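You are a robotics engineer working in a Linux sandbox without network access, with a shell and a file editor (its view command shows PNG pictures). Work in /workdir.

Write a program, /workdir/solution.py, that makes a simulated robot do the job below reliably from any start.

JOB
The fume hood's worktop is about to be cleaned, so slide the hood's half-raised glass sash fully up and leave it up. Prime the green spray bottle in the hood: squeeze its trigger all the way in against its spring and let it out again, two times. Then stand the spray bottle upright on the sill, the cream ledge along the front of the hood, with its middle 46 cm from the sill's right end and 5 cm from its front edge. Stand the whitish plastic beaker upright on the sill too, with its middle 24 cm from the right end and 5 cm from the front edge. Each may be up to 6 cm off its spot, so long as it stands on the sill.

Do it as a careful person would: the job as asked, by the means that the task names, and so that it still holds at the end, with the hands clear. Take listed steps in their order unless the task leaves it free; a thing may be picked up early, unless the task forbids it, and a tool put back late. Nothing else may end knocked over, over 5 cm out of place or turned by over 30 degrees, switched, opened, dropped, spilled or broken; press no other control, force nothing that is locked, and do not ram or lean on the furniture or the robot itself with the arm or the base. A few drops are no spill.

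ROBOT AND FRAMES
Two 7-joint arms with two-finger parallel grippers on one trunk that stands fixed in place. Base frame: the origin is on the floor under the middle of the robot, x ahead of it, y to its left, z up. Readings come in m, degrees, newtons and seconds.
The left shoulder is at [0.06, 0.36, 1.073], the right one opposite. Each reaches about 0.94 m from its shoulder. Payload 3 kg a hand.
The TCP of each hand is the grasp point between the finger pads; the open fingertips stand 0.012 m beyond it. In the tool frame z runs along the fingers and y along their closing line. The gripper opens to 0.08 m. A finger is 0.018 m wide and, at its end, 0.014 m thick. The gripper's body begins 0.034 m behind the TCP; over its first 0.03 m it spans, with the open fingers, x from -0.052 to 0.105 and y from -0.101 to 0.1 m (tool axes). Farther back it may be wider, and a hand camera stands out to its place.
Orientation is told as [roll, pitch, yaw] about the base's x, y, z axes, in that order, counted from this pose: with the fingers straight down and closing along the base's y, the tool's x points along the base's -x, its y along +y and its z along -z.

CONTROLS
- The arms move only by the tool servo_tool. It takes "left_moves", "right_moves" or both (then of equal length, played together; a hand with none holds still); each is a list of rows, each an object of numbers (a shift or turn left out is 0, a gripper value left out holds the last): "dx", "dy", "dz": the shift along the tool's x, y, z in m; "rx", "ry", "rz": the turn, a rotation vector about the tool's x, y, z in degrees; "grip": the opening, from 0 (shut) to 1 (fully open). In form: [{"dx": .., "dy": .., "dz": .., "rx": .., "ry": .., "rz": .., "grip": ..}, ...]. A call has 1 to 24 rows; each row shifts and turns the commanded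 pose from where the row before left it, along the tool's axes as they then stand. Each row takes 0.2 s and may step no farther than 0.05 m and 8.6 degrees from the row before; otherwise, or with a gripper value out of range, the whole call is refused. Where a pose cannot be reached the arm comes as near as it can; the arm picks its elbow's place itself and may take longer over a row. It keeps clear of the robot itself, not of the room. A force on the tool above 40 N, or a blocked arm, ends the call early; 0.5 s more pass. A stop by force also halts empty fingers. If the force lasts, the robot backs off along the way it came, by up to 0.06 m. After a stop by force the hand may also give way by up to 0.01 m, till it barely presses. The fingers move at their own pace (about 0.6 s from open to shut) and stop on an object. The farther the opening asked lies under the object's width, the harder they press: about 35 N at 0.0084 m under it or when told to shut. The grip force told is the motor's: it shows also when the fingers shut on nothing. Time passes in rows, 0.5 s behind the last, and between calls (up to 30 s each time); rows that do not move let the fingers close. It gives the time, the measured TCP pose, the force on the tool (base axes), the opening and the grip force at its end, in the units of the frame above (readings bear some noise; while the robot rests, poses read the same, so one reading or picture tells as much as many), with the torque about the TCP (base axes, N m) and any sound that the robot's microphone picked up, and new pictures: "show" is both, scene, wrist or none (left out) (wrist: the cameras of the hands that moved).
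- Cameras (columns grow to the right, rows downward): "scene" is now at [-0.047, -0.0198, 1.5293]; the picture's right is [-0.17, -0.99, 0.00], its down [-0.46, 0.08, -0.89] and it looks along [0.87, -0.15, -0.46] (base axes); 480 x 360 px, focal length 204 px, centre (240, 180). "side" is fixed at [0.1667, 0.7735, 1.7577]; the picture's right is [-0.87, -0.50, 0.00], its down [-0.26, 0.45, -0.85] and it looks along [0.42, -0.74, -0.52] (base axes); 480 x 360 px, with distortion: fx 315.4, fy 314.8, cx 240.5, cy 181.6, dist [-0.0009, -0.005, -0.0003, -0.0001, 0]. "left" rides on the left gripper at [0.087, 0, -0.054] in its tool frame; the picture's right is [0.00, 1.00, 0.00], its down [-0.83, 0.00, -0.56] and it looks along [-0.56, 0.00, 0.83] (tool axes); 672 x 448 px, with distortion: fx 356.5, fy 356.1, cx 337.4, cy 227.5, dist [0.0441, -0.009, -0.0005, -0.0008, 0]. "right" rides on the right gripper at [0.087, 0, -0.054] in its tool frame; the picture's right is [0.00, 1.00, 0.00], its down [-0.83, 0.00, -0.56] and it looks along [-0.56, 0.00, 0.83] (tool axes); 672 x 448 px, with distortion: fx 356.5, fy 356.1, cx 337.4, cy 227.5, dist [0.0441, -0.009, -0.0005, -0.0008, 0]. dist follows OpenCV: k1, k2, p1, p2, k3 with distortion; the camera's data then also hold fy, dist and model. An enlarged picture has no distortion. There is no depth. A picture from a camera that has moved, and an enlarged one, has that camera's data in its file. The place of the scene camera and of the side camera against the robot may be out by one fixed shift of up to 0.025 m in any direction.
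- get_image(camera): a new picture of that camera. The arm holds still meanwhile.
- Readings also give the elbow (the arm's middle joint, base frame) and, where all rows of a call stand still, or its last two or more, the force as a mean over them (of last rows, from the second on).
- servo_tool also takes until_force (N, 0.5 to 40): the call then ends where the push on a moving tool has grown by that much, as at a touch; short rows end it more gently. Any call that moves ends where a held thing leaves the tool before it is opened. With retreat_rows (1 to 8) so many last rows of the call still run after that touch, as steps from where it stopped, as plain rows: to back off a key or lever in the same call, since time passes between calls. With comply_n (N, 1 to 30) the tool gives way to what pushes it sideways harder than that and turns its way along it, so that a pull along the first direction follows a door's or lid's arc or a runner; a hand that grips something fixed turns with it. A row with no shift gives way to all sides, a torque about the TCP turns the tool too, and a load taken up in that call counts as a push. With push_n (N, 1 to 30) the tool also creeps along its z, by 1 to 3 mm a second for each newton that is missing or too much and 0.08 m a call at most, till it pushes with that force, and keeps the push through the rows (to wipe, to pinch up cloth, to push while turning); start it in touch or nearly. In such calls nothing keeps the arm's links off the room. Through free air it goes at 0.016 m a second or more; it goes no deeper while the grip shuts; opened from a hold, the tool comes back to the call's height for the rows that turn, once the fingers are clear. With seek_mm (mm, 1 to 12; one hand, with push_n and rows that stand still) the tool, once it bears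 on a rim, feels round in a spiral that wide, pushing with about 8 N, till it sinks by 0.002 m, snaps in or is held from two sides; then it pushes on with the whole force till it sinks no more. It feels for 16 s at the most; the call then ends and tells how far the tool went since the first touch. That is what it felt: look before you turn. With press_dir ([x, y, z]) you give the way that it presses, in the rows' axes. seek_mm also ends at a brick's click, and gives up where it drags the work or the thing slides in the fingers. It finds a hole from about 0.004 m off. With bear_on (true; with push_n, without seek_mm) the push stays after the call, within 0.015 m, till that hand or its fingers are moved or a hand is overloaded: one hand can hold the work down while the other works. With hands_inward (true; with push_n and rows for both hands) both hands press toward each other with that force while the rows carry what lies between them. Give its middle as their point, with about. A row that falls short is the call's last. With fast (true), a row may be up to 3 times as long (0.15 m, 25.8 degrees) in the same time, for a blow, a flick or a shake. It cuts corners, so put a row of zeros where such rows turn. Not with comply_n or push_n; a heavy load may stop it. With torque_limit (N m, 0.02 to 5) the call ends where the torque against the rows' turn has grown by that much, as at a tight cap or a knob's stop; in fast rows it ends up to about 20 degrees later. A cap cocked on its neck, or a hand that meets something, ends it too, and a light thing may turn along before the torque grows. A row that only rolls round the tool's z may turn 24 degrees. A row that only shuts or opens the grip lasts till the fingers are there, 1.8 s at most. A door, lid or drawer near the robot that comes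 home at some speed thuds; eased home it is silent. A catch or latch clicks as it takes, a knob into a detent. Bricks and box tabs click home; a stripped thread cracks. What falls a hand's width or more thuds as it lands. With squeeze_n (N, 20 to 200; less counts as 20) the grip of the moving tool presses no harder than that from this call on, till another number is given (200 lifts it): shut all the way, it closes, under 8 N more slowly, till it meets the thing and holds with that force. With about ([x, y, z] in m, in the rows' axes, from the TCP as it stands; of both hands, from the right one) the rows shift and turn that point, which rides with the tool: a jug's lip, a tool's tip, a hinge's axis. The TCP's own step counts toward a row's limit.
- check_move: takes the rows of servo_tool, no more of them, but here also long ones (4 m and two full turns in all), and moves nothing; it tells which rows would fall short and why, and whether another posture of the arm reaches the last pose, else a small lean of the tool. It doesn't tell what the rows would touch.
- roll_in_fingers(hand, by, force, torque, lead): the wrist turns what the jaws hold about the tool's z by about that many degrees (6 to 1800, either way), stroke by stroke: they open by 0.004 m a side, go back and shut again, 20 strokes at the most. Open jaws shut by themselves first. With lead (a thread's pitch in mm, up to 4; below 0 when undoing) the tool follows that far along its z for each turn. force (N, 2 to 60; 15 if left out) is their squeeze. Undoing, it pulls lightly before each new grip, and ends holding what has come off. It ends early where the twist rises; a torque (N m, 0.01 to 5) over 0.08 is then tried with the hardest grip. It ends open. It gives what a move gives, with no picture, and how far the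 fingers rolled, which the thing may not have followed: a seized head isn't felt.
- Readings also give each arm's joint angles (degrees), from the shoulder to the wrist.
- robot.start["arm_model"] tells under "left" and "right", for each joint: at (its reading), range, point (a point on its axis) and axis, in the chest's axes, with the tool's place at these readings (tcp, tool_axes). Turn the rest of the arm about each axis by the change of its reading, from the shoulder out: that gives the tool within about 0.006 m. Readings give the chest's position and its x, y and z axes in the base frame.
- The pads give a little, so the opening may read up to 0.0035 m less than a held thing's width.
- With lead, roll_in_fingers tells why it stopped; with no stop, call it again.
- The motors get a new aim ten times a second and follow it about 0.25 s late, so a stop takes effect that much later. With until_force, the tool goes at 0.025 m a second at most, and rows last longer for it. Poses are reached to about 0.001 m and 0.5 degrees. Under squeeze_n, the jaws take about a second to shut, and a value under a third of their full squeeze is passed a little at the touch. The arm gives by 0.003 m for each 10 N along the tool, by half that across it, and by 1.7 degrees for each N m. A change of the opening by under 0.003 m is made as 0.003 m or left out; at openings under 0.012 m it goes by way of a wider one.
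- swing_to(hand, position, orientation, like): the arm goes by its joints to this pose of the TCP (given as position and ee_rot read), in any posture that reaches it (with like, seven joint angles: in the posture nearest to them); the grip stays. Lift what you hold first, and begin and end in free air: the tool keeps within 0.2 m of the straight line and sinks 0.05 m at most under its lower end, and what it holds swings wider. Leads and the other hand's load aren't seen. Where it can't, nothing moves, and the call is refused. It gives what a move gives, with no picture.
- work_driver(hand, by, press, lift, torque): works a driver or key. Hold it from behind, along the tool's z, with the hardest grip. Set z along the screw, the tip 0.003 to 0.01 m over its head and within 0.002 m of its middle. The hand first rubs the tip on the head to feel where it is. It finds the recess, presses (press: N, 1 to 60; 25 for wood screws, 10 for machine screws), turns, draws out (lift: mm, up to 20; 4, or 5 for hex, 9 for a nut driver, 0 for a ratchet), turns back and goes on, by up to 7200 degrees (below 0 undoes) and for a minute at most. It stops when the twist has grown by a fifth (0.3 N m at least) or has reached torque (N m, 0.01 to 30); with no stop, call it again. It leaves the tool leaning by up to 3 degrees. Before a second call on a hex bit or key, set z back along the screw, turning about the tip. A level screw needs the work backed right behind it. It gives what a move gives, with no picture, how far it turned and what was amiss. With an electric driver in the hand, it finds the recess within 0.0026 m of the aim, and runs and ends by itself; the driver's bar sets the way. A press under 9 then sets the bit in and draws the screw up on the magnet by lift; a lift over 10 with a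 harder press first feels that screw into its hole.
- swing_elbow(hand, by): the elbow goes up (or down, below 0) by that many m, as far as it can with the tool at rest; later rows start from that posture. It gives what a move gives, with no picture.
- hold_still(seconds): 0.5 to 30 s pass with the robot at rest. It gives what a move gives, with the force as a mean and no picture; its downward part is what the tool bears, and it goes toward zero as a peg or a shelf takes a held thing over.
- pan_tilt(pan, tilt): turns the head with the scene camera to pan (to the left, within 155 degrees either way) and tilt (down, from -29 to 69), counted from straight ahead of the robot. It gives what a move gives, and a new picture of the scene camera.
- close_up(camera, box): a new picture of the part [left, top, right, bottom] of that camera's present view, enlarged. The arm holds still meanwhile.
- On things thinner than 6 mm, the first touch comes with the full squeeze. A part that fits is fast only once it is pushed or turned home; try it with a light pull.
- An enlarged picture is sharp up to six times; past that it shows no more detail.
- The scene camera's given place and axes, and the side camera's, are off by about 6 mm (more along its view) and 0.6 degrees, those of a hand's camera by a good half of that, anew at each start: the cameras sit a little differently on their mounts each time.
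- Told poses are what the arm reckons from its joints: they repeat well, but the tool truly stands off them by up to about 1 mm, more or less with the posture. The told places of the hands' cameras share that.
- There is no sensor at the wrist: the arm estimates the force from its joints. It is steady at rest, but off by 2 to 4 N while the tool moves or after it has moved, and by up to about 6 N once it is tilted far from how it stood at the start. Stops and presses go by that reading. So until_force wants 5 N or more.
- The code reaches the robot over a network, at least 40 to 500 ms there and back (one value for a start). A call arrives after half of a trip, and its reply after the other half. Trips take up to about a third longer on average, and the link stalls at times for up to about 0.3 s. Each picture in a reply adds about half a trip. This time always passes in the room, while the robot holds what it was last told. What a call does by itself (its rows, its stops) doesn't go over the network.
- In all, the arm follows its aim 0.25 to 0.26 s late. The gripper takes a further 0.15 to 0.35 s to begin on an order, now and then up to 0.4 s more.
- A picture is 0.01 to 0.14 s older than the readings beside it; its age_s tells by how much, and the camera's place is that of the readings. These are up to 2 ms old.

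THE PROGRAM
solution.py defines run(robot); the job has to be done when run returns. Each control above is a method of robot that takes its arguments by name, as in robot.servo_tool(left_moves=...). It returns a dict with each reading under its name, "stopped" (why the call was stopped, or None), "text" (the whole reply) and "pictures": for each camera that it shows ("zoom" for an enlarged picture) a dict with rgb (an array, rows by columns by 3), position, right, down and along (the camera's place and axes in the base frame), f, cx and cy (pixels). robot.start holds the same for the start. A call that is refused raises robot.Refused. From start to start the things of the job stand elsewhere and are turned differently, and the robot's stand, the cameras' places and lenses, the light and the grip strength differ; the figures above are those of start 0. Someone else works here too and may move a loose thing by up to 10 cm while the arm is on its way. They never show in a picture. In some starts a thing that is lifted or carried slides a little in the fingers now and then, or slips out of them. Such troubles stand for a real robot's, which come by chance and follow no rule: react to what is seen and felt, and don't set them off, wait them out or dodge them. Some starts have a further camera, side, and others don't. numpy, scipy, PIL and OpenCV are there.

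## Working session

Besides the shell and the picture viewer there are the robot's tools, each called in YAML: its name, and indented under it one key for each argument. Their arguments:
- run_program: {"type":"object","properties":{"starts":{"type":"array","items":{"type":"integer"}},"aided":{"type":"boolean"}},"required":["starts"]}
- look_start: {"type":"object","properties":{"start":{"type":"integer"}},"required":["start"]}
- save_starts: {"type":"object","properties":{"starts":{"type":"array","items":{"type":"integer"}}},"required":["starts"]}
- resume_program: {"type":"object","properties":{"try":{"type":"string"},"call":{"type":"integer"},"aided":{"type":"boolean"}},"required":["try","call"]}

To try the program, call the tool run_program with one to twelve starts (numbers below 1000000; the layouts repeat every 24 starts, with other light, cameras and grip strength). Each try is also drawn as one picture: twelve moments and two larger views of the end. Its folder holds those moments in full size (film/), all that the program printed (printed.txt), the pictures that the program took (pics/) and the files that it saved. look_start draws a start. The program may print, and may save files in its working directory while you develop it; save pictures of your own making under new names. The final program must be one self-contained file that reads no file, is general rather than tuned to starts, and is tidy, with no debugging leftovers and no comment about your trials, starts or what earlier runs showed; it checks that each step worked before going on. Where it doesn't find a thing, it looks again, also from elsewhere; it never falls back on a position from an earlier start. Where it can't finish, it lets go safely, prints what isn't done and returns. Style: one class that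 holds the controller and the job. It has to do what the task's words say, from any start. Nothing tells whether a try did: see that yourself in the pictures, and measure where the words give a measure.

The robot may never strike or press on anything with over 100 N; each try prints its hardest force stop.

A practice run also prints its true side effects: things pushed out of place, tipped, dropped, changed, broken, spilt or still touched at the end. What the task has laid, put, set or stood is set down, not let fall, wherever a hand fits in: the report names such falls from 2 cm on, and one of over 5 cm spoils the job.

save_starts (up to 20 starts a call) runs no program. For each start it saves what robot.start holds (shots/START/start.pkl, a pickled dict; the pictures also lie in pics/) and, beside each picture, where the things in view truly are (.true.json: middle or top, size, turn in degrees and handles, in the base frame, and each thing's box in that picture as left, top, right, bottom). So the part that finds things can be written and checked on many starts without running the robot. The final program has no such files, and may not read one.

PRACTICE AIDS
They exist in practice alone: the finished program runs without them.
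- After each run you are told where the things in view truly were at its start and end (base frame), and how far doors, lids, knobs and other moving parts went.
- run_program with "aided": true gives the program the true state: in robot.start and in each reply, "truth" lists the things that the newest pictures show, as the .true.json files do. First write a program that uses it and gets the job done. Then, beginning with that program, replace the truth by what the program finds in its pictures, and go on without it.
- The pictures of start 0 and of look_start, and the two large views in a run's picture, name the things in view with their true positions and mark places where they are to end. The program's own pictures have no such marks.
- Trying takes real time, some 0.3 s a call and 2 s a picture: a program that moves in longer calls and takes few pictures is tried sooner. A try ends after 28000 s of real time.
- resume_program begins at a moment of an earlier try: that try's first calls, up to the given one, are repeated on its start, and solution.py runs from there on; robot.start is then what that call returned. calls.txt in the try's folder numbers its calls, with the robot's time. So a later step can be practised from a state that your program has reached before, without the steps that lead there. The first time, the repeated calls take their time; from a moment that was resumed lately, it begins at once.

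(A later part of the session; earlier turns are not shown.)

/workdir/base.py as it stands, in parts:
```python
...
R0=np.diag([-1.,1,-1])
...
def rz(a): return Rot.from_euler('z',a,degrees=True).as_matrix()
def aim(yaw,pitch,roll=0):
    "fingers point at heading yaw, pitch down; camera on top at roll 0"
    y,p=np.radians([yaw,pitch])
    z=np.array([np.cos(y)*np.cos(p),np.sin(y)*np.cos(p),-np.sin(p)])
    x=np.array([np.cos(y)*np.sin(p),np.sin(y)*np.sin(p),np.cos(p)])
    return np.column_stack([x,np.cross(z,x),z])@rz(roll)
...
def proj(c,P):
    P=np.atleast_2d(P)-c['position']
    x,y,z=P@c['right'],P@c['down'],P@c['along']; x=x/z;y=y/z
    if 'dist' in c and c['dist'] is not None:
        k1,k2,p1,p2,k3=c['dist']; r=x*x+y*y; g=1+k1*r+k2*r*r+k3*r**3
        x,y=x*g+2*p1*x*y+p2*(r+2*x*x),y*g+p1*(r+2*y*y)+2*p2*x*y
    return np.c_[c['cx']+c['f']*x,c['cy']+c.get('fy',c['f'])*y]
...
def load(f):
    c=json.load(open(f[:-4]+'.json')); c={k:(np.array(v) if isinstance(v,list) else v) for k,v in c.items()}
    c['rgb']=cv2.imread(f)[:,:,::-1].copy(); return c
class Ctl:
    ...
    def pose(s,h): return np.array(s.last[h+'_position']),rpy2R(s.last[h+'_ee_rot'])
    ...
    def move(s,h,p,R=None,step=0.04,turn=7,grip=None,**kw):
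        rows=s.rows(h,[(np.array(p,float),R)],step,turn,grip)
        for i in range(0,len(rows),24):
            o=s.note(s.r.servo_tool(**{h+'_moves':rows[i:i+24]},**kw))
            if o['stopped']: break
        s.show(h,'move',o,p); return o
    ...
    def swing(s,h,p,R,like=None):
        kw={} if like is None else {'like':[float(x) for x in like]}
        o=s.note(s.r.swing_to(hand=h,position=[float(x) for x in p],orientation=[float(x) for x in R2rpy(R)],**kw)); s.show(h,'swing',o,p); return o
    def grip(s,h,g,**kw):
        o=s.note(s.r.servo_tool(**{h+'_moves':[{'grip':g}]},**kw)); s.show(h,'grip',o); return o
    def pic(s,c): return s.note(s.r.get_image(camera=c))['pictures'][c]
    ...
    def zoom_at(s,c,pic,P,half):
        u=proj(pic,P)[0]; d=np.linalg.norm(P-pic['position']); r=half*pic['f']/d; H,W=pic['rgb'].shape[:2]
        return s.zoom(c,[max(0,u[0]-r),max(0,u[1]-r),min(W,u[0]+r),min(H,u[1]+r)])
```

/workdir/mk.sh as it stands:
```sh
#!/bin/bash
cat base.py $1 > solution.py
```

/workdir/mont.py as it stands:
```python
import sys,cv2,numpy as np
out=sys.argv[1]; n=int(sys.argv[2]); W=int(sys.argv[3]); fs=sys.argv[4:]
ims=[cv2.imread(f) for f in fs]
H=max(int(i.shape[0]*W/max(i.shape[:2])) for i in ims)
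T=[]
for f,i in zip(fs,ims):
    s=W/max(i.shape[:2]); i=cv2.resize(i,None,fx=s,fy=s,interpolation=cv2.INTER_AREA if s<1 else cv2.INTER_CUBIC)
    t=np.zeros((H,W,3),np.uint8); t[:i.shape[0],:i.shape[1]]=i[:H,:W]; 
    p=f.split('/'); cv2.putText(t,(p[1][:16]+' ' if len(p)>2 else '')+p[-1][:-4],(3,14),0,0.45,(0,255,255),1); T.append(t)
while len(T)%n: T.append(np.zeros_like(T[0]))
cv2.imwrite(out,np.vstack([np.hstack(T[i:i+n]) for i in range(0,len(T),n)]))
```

View /workdir/tmp/a.png

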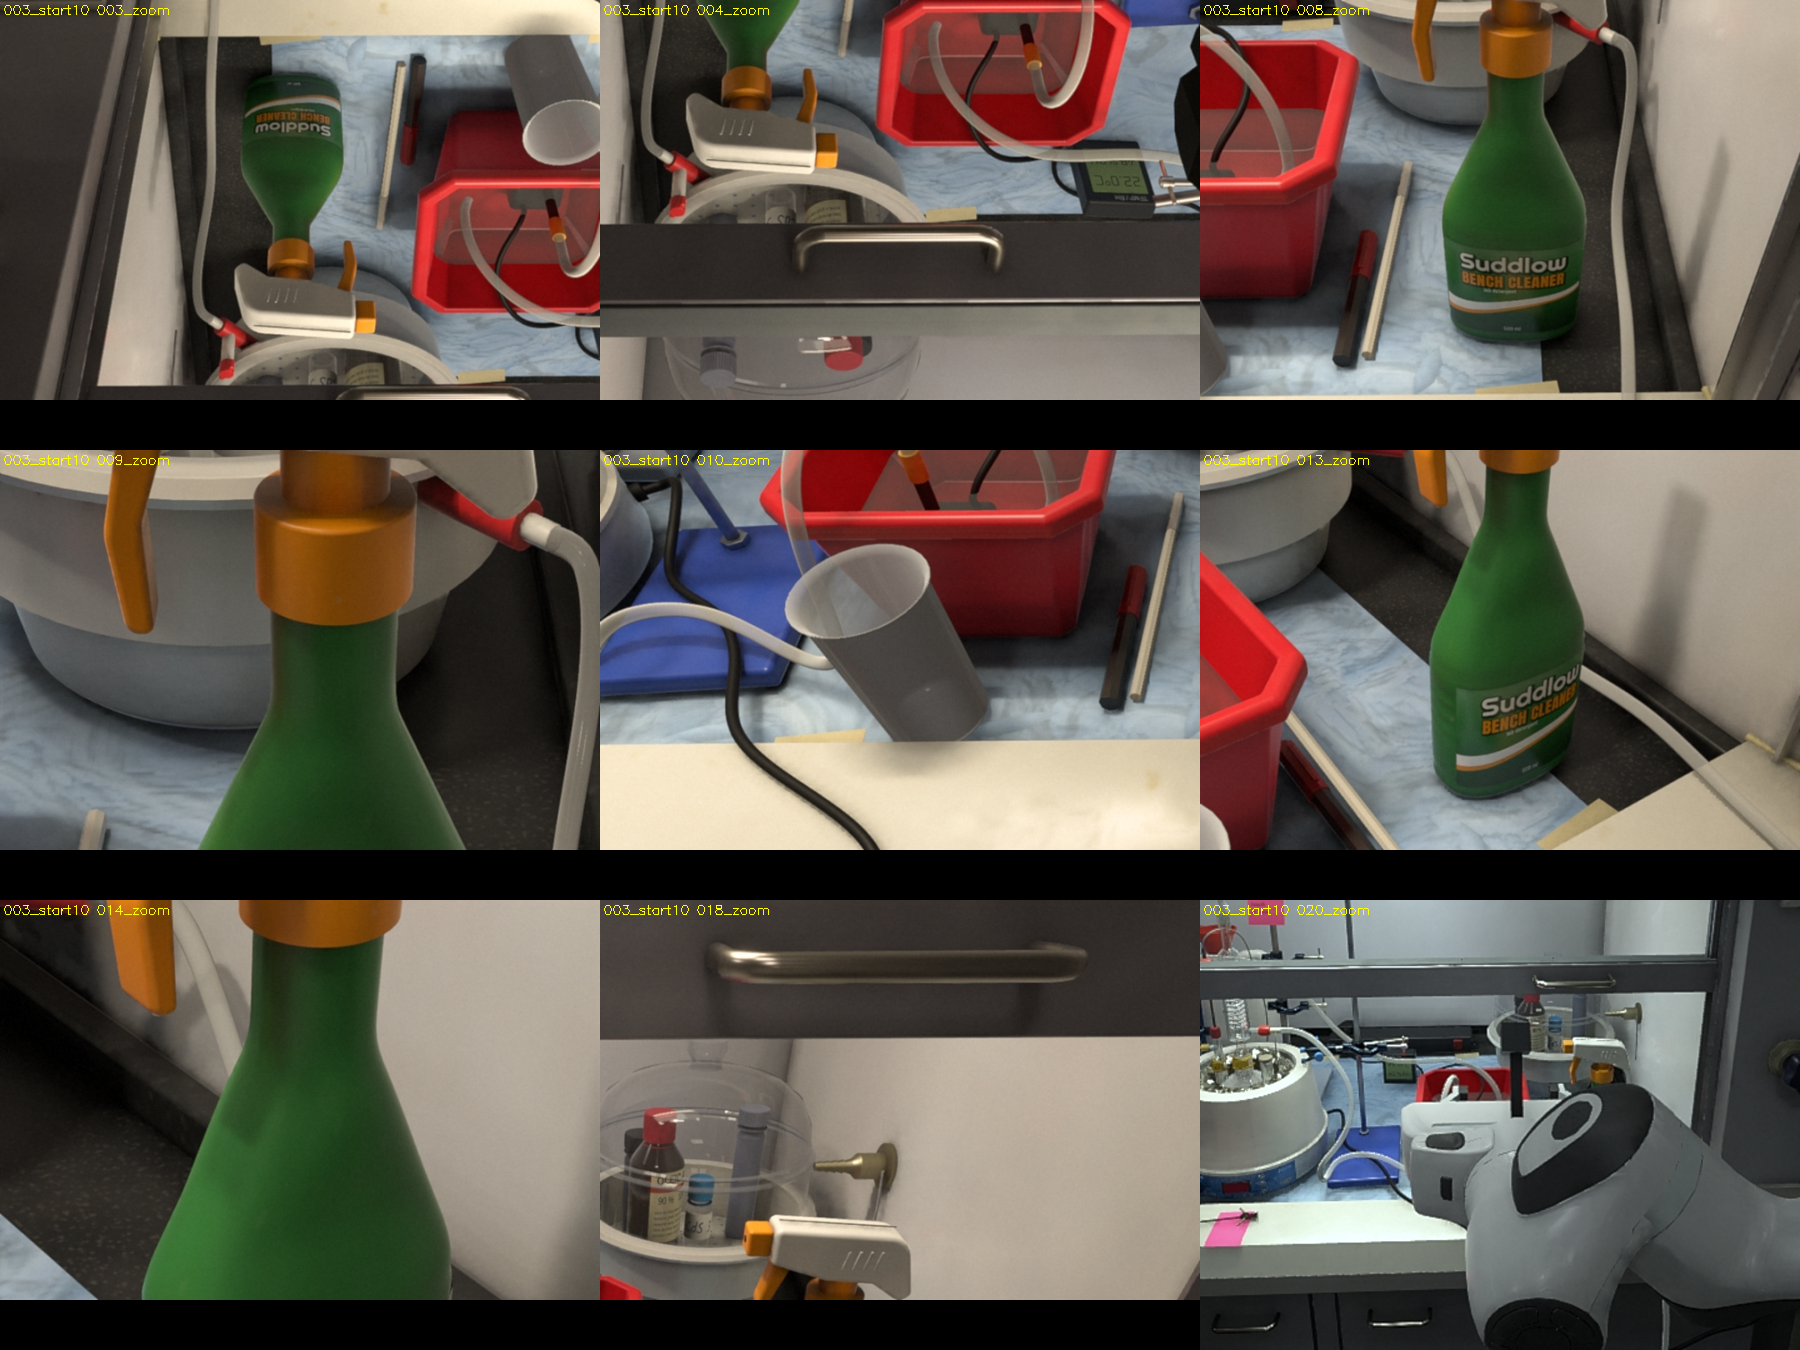

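View /workdir/tmp/b.png

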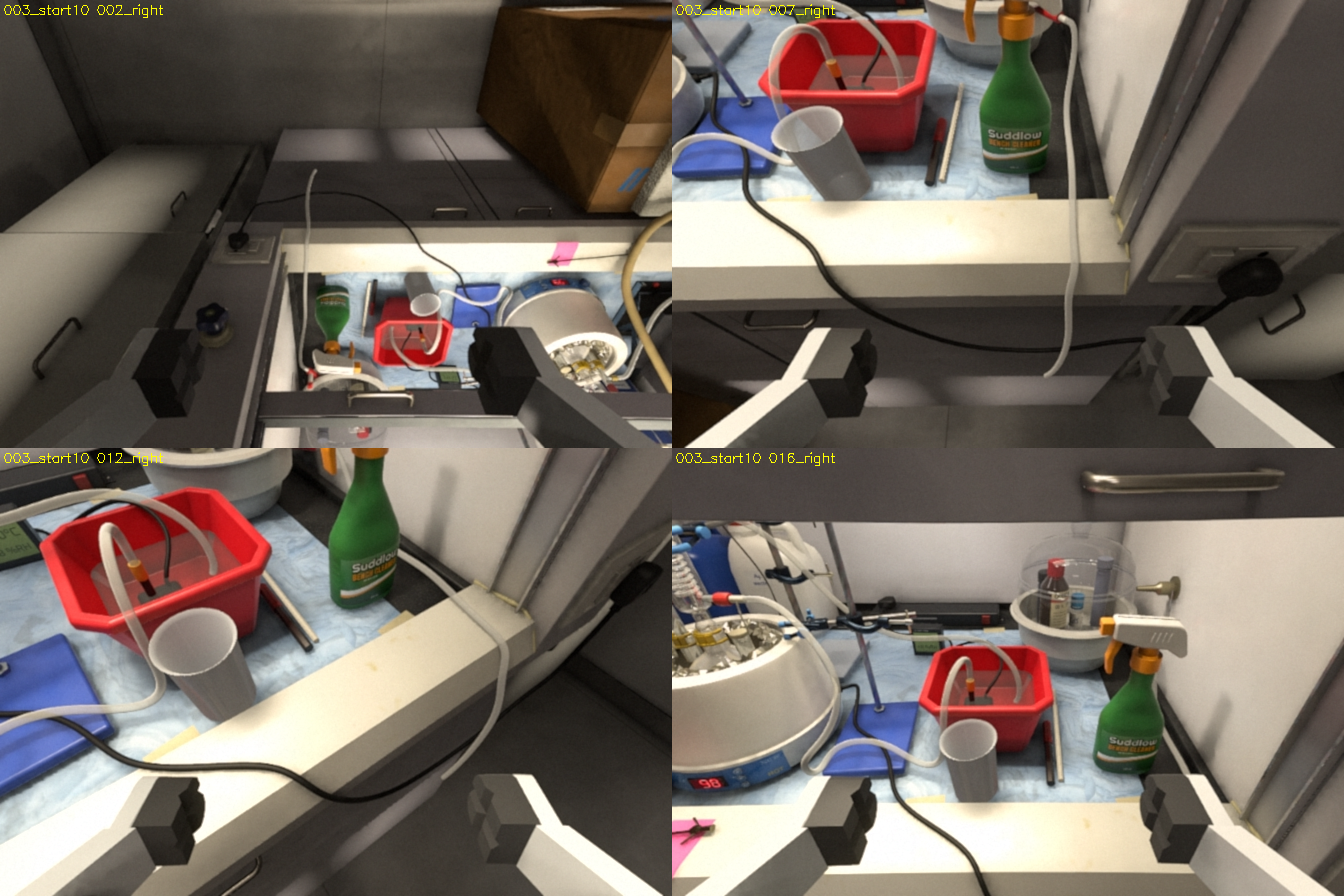

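```bash
cd /workdir; cat > ortho.py <<'E'
from base import *
def plane(c,O,eu,ev,W,H,res):
    g=np.stack(np.meshgrid(np.arange(W),np.arange(H)),-1).reshape(-1,2)*res
    P=O+g[:,:1]*np.array(eu)+g[:,1:]*np.array(ev)
    uv=proj(c,P).reshape(H,W,2).astype(np.float32)
    uv[((P-c['position'])@c['along']).reshape(H,W)<0.02]=-5
    return cv2.remap(c['rgb'][:,:,::-1].copy(),uv[...,0]-0.5*0,uv[...,1],cv2.INTER_LINEAR)
def grid(im,u0,du,v0,dv,step,res):
    H,W=im.shape[:2]; im=im.copy(); o=im.copy()
    for k in range(-200,200):
        x=(k*step-u0)/du/res
        if 0<=x<W: cv2.line(o,(int(round(x)),0),(int(round(x)),H),(255,255,0),1); cv2.putText(im,f'{k*step*100:g}',(int(x)+2,12),0,.4,(0,0,255),1)
        y=(k*step-v0)/dv/res
        if 0<=y<H: cv2.line(o,(0,int(round(y))),(W,int(round(y))),(255,255,0),1); cv2.putText(im,f'{k*step*100:g}',(2,int(y)-2),0,.4,(0,0,255),1)
    return cv2.addWeighted(im,.75,o,.25,0)
def top(c,O,z,yaw=0,v=(0.7,-0.1),u=(0.35,-0.08),res=0.0006):
    R=rz(yaw); W=int((v[0]-v[1])/res);H=int((u[0]-u[1])/res)
    im=plane(c,np.array([O[0],O[1],z])+R@[u[0],v[0],0],R@[0,-1,0],R@[-1,0,0],W,H,res)
    return grid(im,v[0],-1,u[0],-1,0.05,res)
if __name__=='__main__':
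    d='runs/003_start10/pics/'
    cv2.imwrite('tmp/a.png',np.vstack([top(load(d+'002_right.png'),(0.655,-0.31),0.918),top(load(d+'007_right.png'),(0.655,-0.31),0.896)]))
    out=[]
    for f in ('003_zoom','004_zoom','008_zoom','009_zoom','018_zoom'):
        c=load(d+f+'.png'); res=0.0003; R=rz(-92)
        im=plane(c,np.array([0.832,-0.19,0.896])+R@[-0.06,0,0.24],R@[1,0,0],[0,0,-1],400,830,res); out.append(grid(im,-0.06,1,0.24,-1,0.01,res))
    cv2.imwrite('tmp/b.png',np.hstack(out))
E
python3 ortho.py
```

```text
(no output)
```

View /workdir/tmp/a.png

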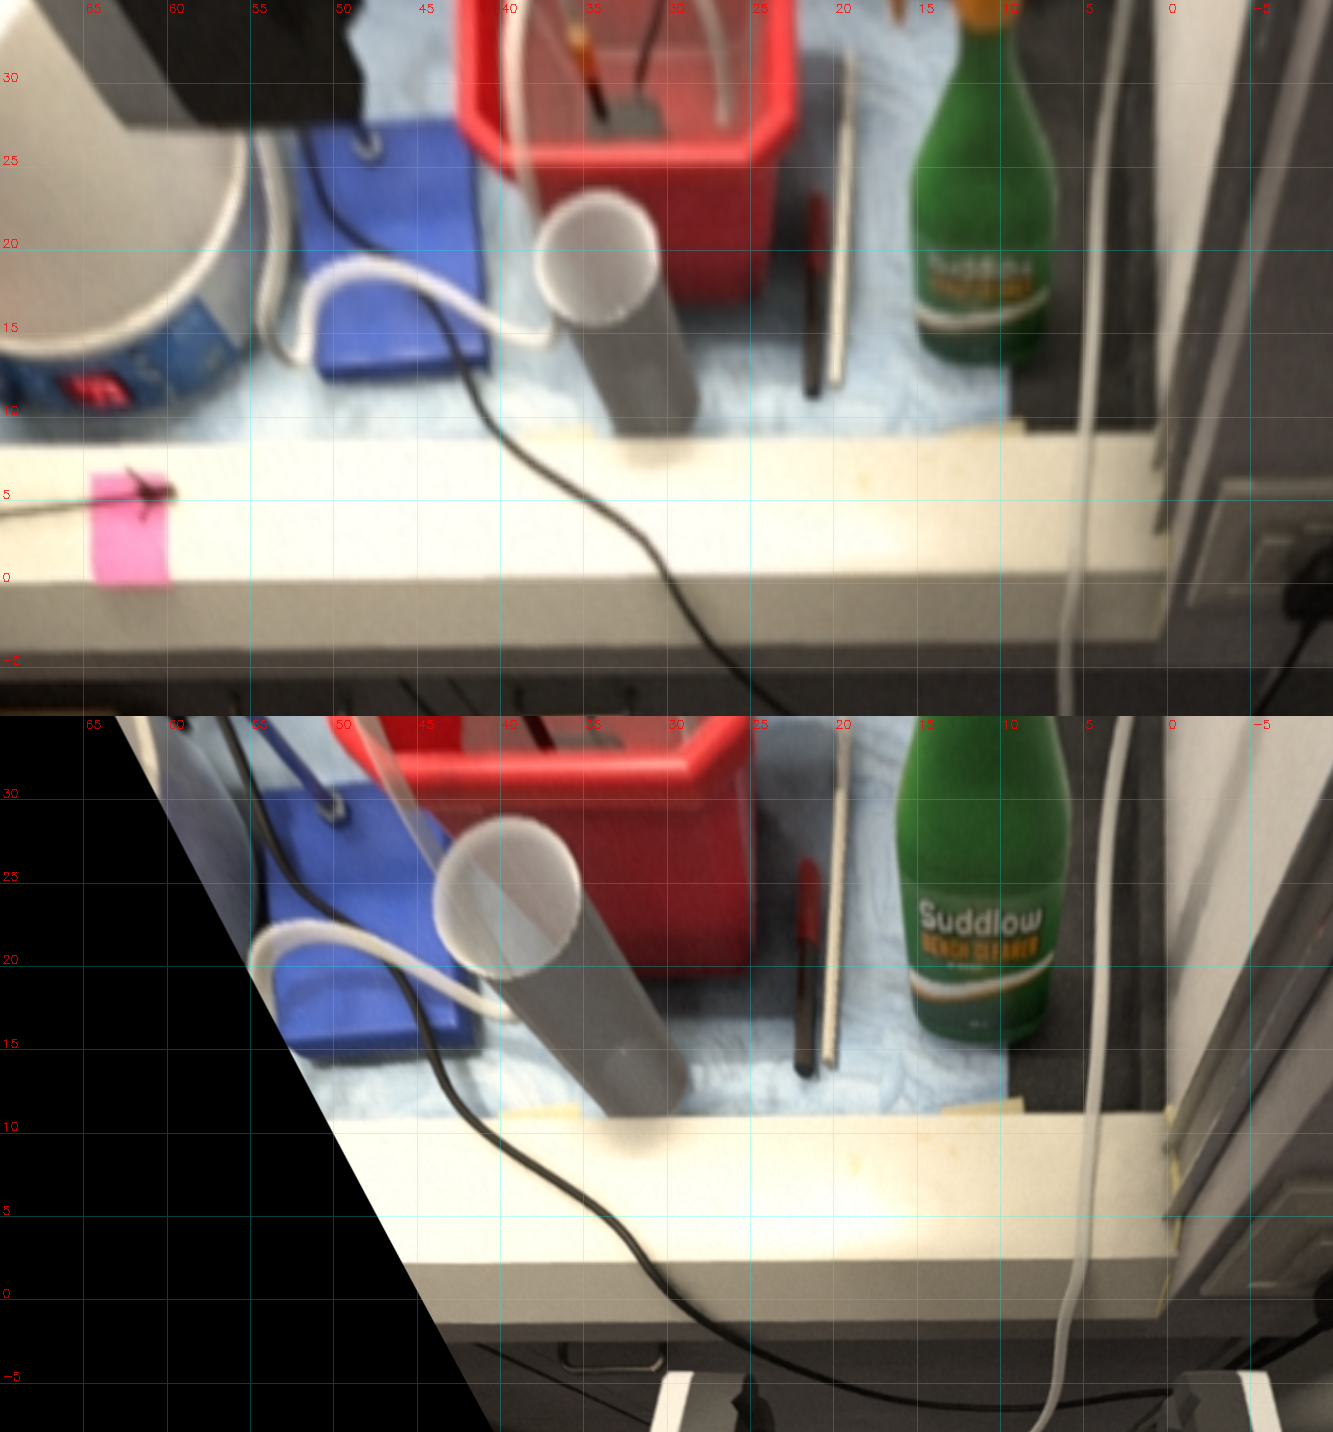

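View /workdir/tmp/b.png

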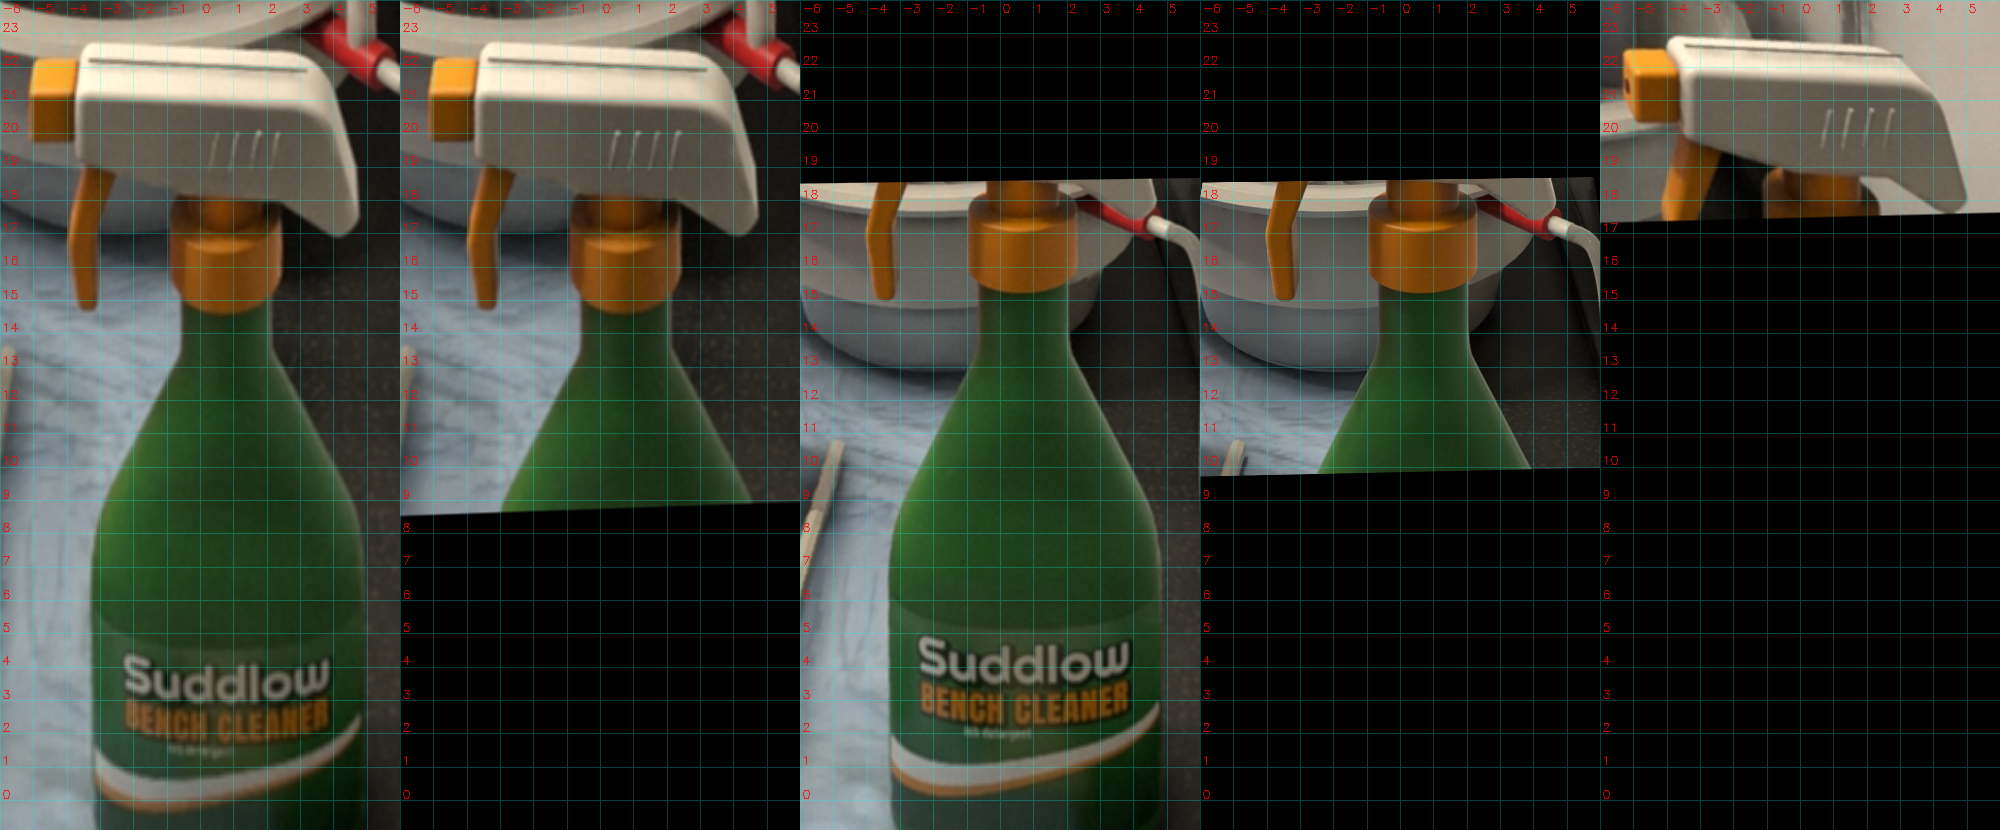

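```bash
cd /workdir; cat > e2.py <<'E'
def run(robot):
    c=Ctl(robot)
    B=np.array(c.truth['bench cleaner bottle']['centre']); Hd=np.array(c.truth['hood sash']['handles'][0])
    c.move('left',[0.28,0.42,1.5])
    c.swing('right',[0.5,-0.15,1.3],aim(0,0),like=[20,0,10,130,-140,45,-30])
    c.move('left',[0.33,0.2,1.42],aim(-90,90,180))
    c.swing('left',[0.40,0.2,1.21],aim(-90,-34,0))
    p=c.pic('left'); c.zoom_at('left',p,np.array([0.42,-0.15,1.32]),0.12)
    c.swing('left',[0.28,0.42,1.5],R0)
    c.swing('right',[0.5,-0.15,1.267],aim(0,0,90),like=[20,0,10,120,-130,35,40])
    c.swing('left',[0.40,0.2,1.18],aim(-90,-34,0))
    p=c.pic('left'); c.zoom_at('left',p,np.array([0.42,-0.15,1.267]),0.12)
    c.swing('left',[0.28,0.42,1.5],R0)
    c.move('right',Hd-[0.08,0,0],aim(0,0,90),grip=0.5)
    p=c.pic('right')
    c.move('right',Hd-[0.003,0,0],until_force=8)
    p=c.pic('right')
    c.grip('right',0)
    for i in range(9):
        o=c.move('right',Hd+[-0.003,0,0.02*(i+1)],aim(0,0,90),step=0.01,until_force=30)
        if o['stopped']: print(o['text']); break
    c.grip('right',0.6)
    c.move('right',c.pose('right')[0]-[0.12,0,0])
    c.move('right',c.pose('right')[0]-[0.05,0,0.1],aim(0,0,0))
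    p=c.pic('right'); p=c.pic('scene')
    for h in (0,-15,-30,-45,-60,-30,0,15):
        c.move('right',[0.66,-0.1,1.08],aim(h,5))
    p=c.pic('right')
E
./mk.sh e2.py
```

```text
(no output)
```

run_program:
  starts: [0]
  aided: true

```text
start 0: the program crashed; ended at 9 s after 4 calls; force stops 0; side effects: none; picture: runs/004_start0/film.png
truly, at the start (base frame, m): hood sash middle [0.76, 0.25, 1.601], slid to 0.24 (shut 0.0, open 0.4); bench cleaner bottle middle [0.874, -0.131, 1.009], turned 9.0 degrees; bench cleaner bottle trigger middle [0.843, -0.135, 1.077], turned to -0.0 degrees (shut 0.0, open 20.0); hood sill top [0.764, 0.15, 0.918], turned -90.0 degrees; plastic beaker middle [0.834, 0.058, 0.945], turned -90.0 degrees; hood light switch middle [0.691, -0.323, 1.403], turned to 8.0 degrees (shut -8.0, open 8.0)
truly, at the end (base frame, m): hood sash middle [0.76, 0.25, 1.601], slid to 0.24 (shut 0.0, open 0.4); bench cleaner bottle middle [0.874, -0.131, 1.009], turned 9.0 degrees; bench cleaner bottle trigger middle [0.843, -0.135, 1.077], turned to -0.0 degrees (shut 0.0, open 20.0); hood sill top [0.764, 0.15, 0.918], turned -90.0 degrees; plastic beaker middle [0.834, 0.058, 0.945], turned -90.0 degrees; nitrogen knob middle [0.665, -0.328, 1.177], turned to 0.0 degrees (shut 0.0, open 180.0); hood light switch middle [0.691, -0.323, 1.403], turned to 8.0 degrees (shut -8.0, open 8.0); hood fan switch middle [0.691, -0.347, 1.403], turned to 8.0 degrees (shut -8.0, open 8.0); mantle socket switch middle [0.691, -0.31, 0.959], turned to 5.7 degrees (shut -8.0, open 8.0); pink sash note middle [0.755, 0.277, 1.364], turned -90.0 degrees; mantle plug middle [0.689, -0.343, 0.944], turned -90.0 degrees
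truly, parts that move: hood sash slides from 0 (shut) to 400 (open) mm: 240 at the start, 240 to 240 on the way, 240 at the end; bench cleaner bottle trigger turns from 0 (shut) to 20 (open) degrees: -0 at the start, -0 to -0 on the way, -0 at the end; hood light switch turns from -8 (shut) to 8 (open) degrees: 8 at the start, 8 to 8 on the way, 8 at the end; nitrogen knob turns from 0 (shut) to 180 (open) degrees: 0 at the start, 0 to 0 on the way, 0 at the end; hood fan switch turns from -8 (shut) to 8 (open) degrees: 8 at the start, 8 to 8 on the way, 8 at the end; mantle socket switch turns from -8 (shut) to 8 (open) degrees: 0.3 at the start, -5.8 to 5.7 on the way, 5.7 at the end
move left t 2.5 p [0.2803, 0.4195, 1.5003] err [ 0.3 -0.5  0.3] F [-0.1, -2.6, -0.4] w 0.08 0.1 q [31.3, -34.0, -17.3, 77.0, -13.3, 134.9, 7.2] None
solution.py:98: UserWarning: Gimbal lock detected. Setting third angle to zero since it is not possible to uniquely determine all angles.
  c.swing('right',[0.5,-0.15,1.3],aim(0,0),like=[20,0,10,130,-140,45,-30])
swing right t 6.0 p [0.4998, -0.1503, 1.2999] err [-0.2 -0.3 -0.1] F [2.9, 1.3, 0.6] w 0.08 0.0 q [24.8, -36.7, 3.8, 143.0, -116.6, 31.4, -57.2] None
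move left t 9.2 p [0.3297, 0.2008, 1.42] err [-0.3  0.8  0. ] F [-0.3, -1.7, 1.8] w 0.08 0.0 q [62.5, -32.4, -16.9, 94.2, -10.0, 116.7, -46.4] None
Traceback (most recent call last):
  File "solution.py", line 100, in run
    c.swing('left',[0.40,0.2,1.21],aim(-90,-34,0))
    ~~~~~~~^^^^^^^^^^^^^^^^^^^^^^^^^^^^^^^^^^^^^^^
  File "solution.py", line 86, in swing
    o=s.note(s.r.swing_to(hand=h,position=[float(x) for x in p],orientation=[float(x) for x in R2rpy(R)],**kw)); s.show(h,'swing',o,p); return o
             ~~~~~~~~~~~~^^^^^^^^^^^^^^^^^^^^^^^^^^^^^^^^^^^^^^^^^^^^^^^^^^^^^^^^^^^^^^^^^^^^^^^^^^^^^^^^^^^^^
Refused: it found no way there; nothing moved
```

```bash
cd /workdir; sed -i "s/^R0=/import warnings; warnings.filterwarnings('ignore')\nR0=/" base.py
sed -i "s/c.swing('left',\[0.40,0.2,1.21\],aim(-90,-34,0))/c.move('left',[0.42,0.15,1.33],aim(-90,45,180))/; s/c.swing('left',\[0.40,0.2,1.18\],aim(-90,-34,0))/c.move('left',[0.42,0.15,1.30],aim(-90,45,180))/; s/c.swing('left',\[0.28,0.42,1.5\],R0)/c.move('left',[0.28,0.42,1.5],R0)/" e2.py; ./mk.sh e2.py
```

```text
(no output)
```

run_program:
  starts: [0]
  aided: true

```text
start 0: the program ran to its end; ended at 65 s after 40 calls; force stops 0; side effects: none; picture: runs/005_start0/film.png
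truly, at the start (base frame, m): hood sash middle [0.76, 0.25, 1.601], slid to 0.24 (shut 0.0, open 0.4); bench cleaner bottle middle [0.874, -0.131, 1.009], turned 9.0 degrees; bench cleaner bottle trigger middle [0.843, -0.135, 1.077], turned to -0.0 degrees (shut 0.0, open 20.0); hood sill top [0.764, 0.15, 0.918], turned -90.0 degrees; plastic beaker middle [0.834, 0.058, 0.945], turned -90.0 degrees; hood light switch middle [0.691, -0.323, 1.403], turned to 8.0 degrees (shut -8.0, open 8.0)
truly, at the end (base frame, m): hood sash middle [0.76, 0.25, 1.782], slid to 0.4208 (shut 0.0, open 0.4); bench cleaner bottle middle [0.874, -0.131, 1.009], turned 9.0 degrees; bench cleaner bottle trigger middle [0.843, -0.135, 1.077], turned to -0.0 degrees (shut 0.0, open 20.0); hood sill top [0.764, 0.15, 0.918], turned -90.0 degrees; plastic beaker middle [0.834, 0.058, 0.945], turned -90.0 degrees; mantle socket switch middle [0.691, -0.31, 0.959], turned to 0.1 degrees (shut -8.0, open 8.0); nitrogen knob middle [0.665, -0.328, 1.177], turned to 0.0 degrees (shut 0.0, open 180.0); mantle cord middle [0.767, -0.018, 0.85]; mantle plug middle [0.689, -0.343, 0.944], turned -90.0 degrees; desiccator tube middle [0.802, -0.213, 0.848]; red marker middle [0.897, -0.045, 0.903], turned -92.0 degrees; white stirring rod middle [0.947, -0.063, 0.9], turned -93.0 degrees; red cooling bath middle [0.962, 0.043, 0.947], turned -90.0 degrees; water feed hose middle [0.885, 0.186, 0.997]; water pump middle [0.957, 0.061, 0.946], turned -90.0 degrees; hood light switch middle [0.691, -0.323, 1.403], turned to 8.0 degrees (shut -8.0, open 8.0)
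truly, parts that move: hood sash slides from 0 (shut) to 400 (open) mm: 240 at the start, 240 to 420.8 on the way, 420.8 at the end; bench cleaner bottle trigger turns from 0 (shut) to 20 (open) degrees: -0 at the start, -0 to -0 on the way, -0 at the end; hood light switch turns from -8 (shut) to 8 (open) degrees: 8 at the start, 8 to 8 on the way, 8 at the end; nitrogen knob turns from 0 (shut) to 180 (open) degrees: 0 at the start, 0 to 0 on the way, 0 at the end; hood fan switch turns from -8 (shut) to 8 (open) degrees: 8 at the start, 8 to 8 on the way, 8 at the end; mantle socket switch turns from -8 (shut) to 8 (open) degrees: 4.4 at the start, -9.5 to 10 on the way, 0.1 at the end; side clamp screw turns from 0 (shut) to 180 (open) degrees: 0 at the start, 0 to 0 on the way, 0 at the end
6, 1.3474] err [-0.1  0.   0.4] F [3.9, 1.1, -10.3] w 0.0069 35.1 q [24.8, 3.3, -0.3, 98.4, -114.4, 26.9, 26.9] None
move right t 39.6 p [0.7162, -0.0761, 1.3664] err [ 0.2 -0.1 -0.6] F [3.9, 0.5, -10.8] w 0.0069 34.7 q [24.6, 3.2, -0.4, 96.5, -110.3, 25.9, 22.4] None
move right t 41.1 p [0.7161, -0.0758, 1.3872] err [0.1 0.2 0.2] F [2.9, -0.5, -11.0] w 0.0069 35.3 q [24.4, 3.2, -0.4, 94.4, -106.0, 25.2, 17.6] None
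move right t 42.5 p [0.7161, -0.076, 1.4073] err [0.1 0.  0.3] F [6.4, 0.4, -10.3] w 0.0069 35.1 q [24.2, 3.2, -0.3, 92.4, -102.9, 24.7, 14.1] None
move right t 43.9 p [0.716, -0.0758, 1.4262] err [ 0.   0.2 -0.8] F [6.6, 2.4, -11.6] w 0.0069 35.5 q [24.0, 3.4, -0.3, 90.3, -98.9, 24.2, 9.7] None
move right t 45.4 p [0.7162, -0.076, 1.4473] err [0.2 0.  0.3] F [6.6, 2.8, -10.7] w 0.0069 35.3 q [23.8, 3.8, -0.2, 87.9, -93.8, 23.8, 4.2] None
grip right t 47.8 p [0.7149, -0.0763, 1.4487] err None F [2.4, 0.5, 1.9] w 0.0483 0.1 q [23.8, 3.7, -0.1, 87.9, -94.3, 23.8, 4.7] None
move right t 49.1 p [0.5936, -0.0767, 1.448] err [-1.3 -0.4 -0.7] F [1.1, -0.2, 1.4] w 0.0483 0.0 q [26.3, -15.9, 3.9, 109.3, -95.3, 30.3, 7.3] None
move right t 52.4 p [0.5443, -0.0762, 1.3481] err [0.7 0.5 0.1] F [1.8, 0.2, 0.2] w 0.0483 0.0 q [21.5, -23.8, 11.6, 126.8, -105.9, 33.6, -65.6] None
move right t 55.0 p [0.6601, -0.1, 1.0794] err [ 0.1  0.  -0.6] F [1.2, 0.6, 1.0] w 0.0483 0.2 q [18.6, 6.9, 10.2, 126.7, -138.8, 46.9, -29.9] None
move right t 56.2 p [0.6596, -0.0995, 1.0804] err [-0.4  0.5  0.4] F [1.1, -0.8, -0.6] w 0.0483 0.0 q [21.7, 9.7, 12.1, 124.2, -118.5, 58.6, -40.7] None
move right t 57.7 p [0.6602, -0.1003, 1.0804] err [ 0.2 -0.3  0.4] F [3.1, 1.5, -0.9] w 0.0483 0.1 q [25.0, 15.0, 13.7, 118.1, -103.7, 73.0, -47.1] None
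move right t 58.9 p [0.66, -0.1002, 1.0803] err [ 0.  -0.2  0.3] F [1.7, 1.2, 0.5] w 0.0483 0.0 q [28.3, 22.3, 14.5, 108.1, -92.6, 87.8, -50.3] None
move right t 60.1 p [0.6598, -0.1002, 1.0792] err [-0.2 -0.2 -0.8] F [1.3, 0.5, 0.9] w 0.0483 0.1 q [31.2, 30.9, 14.0, 94.9, -83.8, 101.5, -53.0] None
move right t 61.7 p [0.6607, -0.0999, 1.08] err [0.7 0.1 0. ] F [1.5, 1.7, -0.2] w 0.0483 0.0 q [25.6, 15.1, 13.1, 118.0, -103.9, 73.0, -47.0] None
move right t 63.4 p [0.6599, -0.0999, 1.0806] err [-0.1  0.1  0.6] F [1.5, -0.1, 0.7] w 0.0483 0.0 q [19.2, 6.7, 9.5, 126.5, -138.2, 46.2, -29.9] None
move right t 64.7 p [0.6595, -0.0996, 1.0798] err [-0.5  0.4 -0.2] F [2.1, -0.7, 0.6] w 0.0483 0.0 q [16.4, 5.9, 8.7, 126.4, -163.7, 38.7, -13.0] None
```

```bash
cd /workdir; d=runs/005_start0; head -16 $d/printed.txt; ls $d/pics | grep png | tr '\n' ' '; python3 mont.py tmp/a.png 3 600 $(ls $d/pics/*.png | grep -v 000_)
```

```text
move left t 2.5 p [0.2805, 0.4196, 1.5003] err [ 0.5 -0.4  0.3] F [0.1, -2.8, -0.6] w 0.08 0.1 q [31.3, -34.0, -17.3, 77.0, -13.3, 134.9, 7.2] None
swing right t 6.0 p [0.4996, -0.1504, 1.3001] err [-0.4 -0.4  0.1] F [2.4, 1.3, 0.9] w 0.08 0.1 q [24.9, -36.8, 3.9, 143.0, -116.2, 31.7, -57.3] None
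move left t 9.2 p [0.3297, 0.1999, 1.42] err [-0.3 -0.1  0. ] F [-0.2, -1.4, 1.5] w 0.08 0.1 q [62.3, -32.2, -16.7, 94.1, -10.1, 116.7, -46.6] None
move left t 11.2 p [0.4201, 0.1498, 1.3302] err [ 0.1 -0.2  0.2] F [0.5, -1.0, 0.4] w 0.08 0.2 q [67.7, -46.3, -35.2, 126.1, 11.8, 66.3, -56.3] None
move left t 15.1 p [0.2792, 0.421, 1.4983] err [-0.8  1.  -1.7] F [-0.6, -1.0, 0.9] w 0.08 0.0 q [26.4, -34.2, -15.8, 78.4, -11.8, 133.6, 5.0] None
swing right t 18.1 p [0.4999, -0.1504, 1.2668] err [-0.1 -0.4 -0.2] F [2.3, 2.2, 0.4] w 0.08 0.1 q [28.1, -35.6, 2.2, 146.2, -120.8, 35.4, 37.9] None
move left t 21.5 p [0.42, 0.1503, 1.2997] err [ 0.   0.3 -0.3] F [0.3, 0.5, 1.3] w 0.08 0.1 q [69.1, -48.6, -37.1, 130.9, 9.2, 62.7, -56.9] None
move left t 25.6 p [0.2802, 0.4202, 1.4995] err [ 0.2  0.2 -0.5] F [-0.4, -1.2, 0.2] w 0.08 0.0 q [27.8, -33.6, -16.3, 77.4, -12.2, 134.4, 5.5] None
move right t 27.3 p [0.6392, -0.0758, 1.2668] err [ 0.2  0.2 -0.2] F [2.3, 1.9, 1.2] w 0.0399 0.1 q [28.3, -6.7, 1.9, 119.6, -123.4, 37.3, 39.6] None
move right t 31.1 p [0.716, -0.0758, 1.2666] err [ 0.   0.2 -0.4] F [2.5, 0.3, 1.4] w 0.0399 0.2 q [25.9, 5.1, 0.0, 105.4, -125.5, 32.7, 40.0] None
grip right t 32.5 p [0.7162, -0.076, 1.2669] err None F [3.2, 0.6, 2.0] w 0.0069 34.7 q [25.9, 5.1, 0.0, 105.3, -125.6, 32.6, 40.2] None
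move right t 33.9 p [0.7163, -0.0759, 1.2877] err [0.3 0.1 0.7] F [0.5, 0.8, -10.2] w 0.0069 35.4 q [25.5, 4.4, -0.1, 103.6, -122.7, 30.6, 36.8] None
move right t 35.3 p [0.7159, -0.076, 1.3059] err [-0.1  0.  -1.1] F [3.9, 0.4, -12.1] w 0.0069 35.2 q [25.3, 3.9, -0.2, 102.1, -120.5, 29.3, 34.1] None
move right t 36.7 p [0.7161, -0.0761, 1.3273] err [ 0.1 -0.1  0.3] F [3.5, 0.8, -10.1] w 0.0069 34.9 q [25.1, 3.5, -0.3, 100.2, -117.7, 28.1, 30.7] None
move right t 38.1 p [0.7159, -0.076, 1.3474] err [-0.1  0.   0.4] F [3.9, 1.1, -10.3] w 0.0069 35.1 q [24.8, 3.3, -0.3, 98.4, -114.4, 26.9, 26.9] None
move right t 39.6 p [0.7162, -0.0761, 1.3664] err [ 0.2 -0.1 -0.6] F [3.9, 0.5, -10.8] w 0.0069 34.7 q [24.6, 3.2, -0.4, 96.5, -110.3, 25.9, 22.4] None
000_left.png 000_right.png 000_scene.png 000_side.png 007_left.png 008_zoom.png 013_left.png 014_zoom.png 018_right.png 021_right.png 038_right.png 039_scene.png 050_right.png 
```

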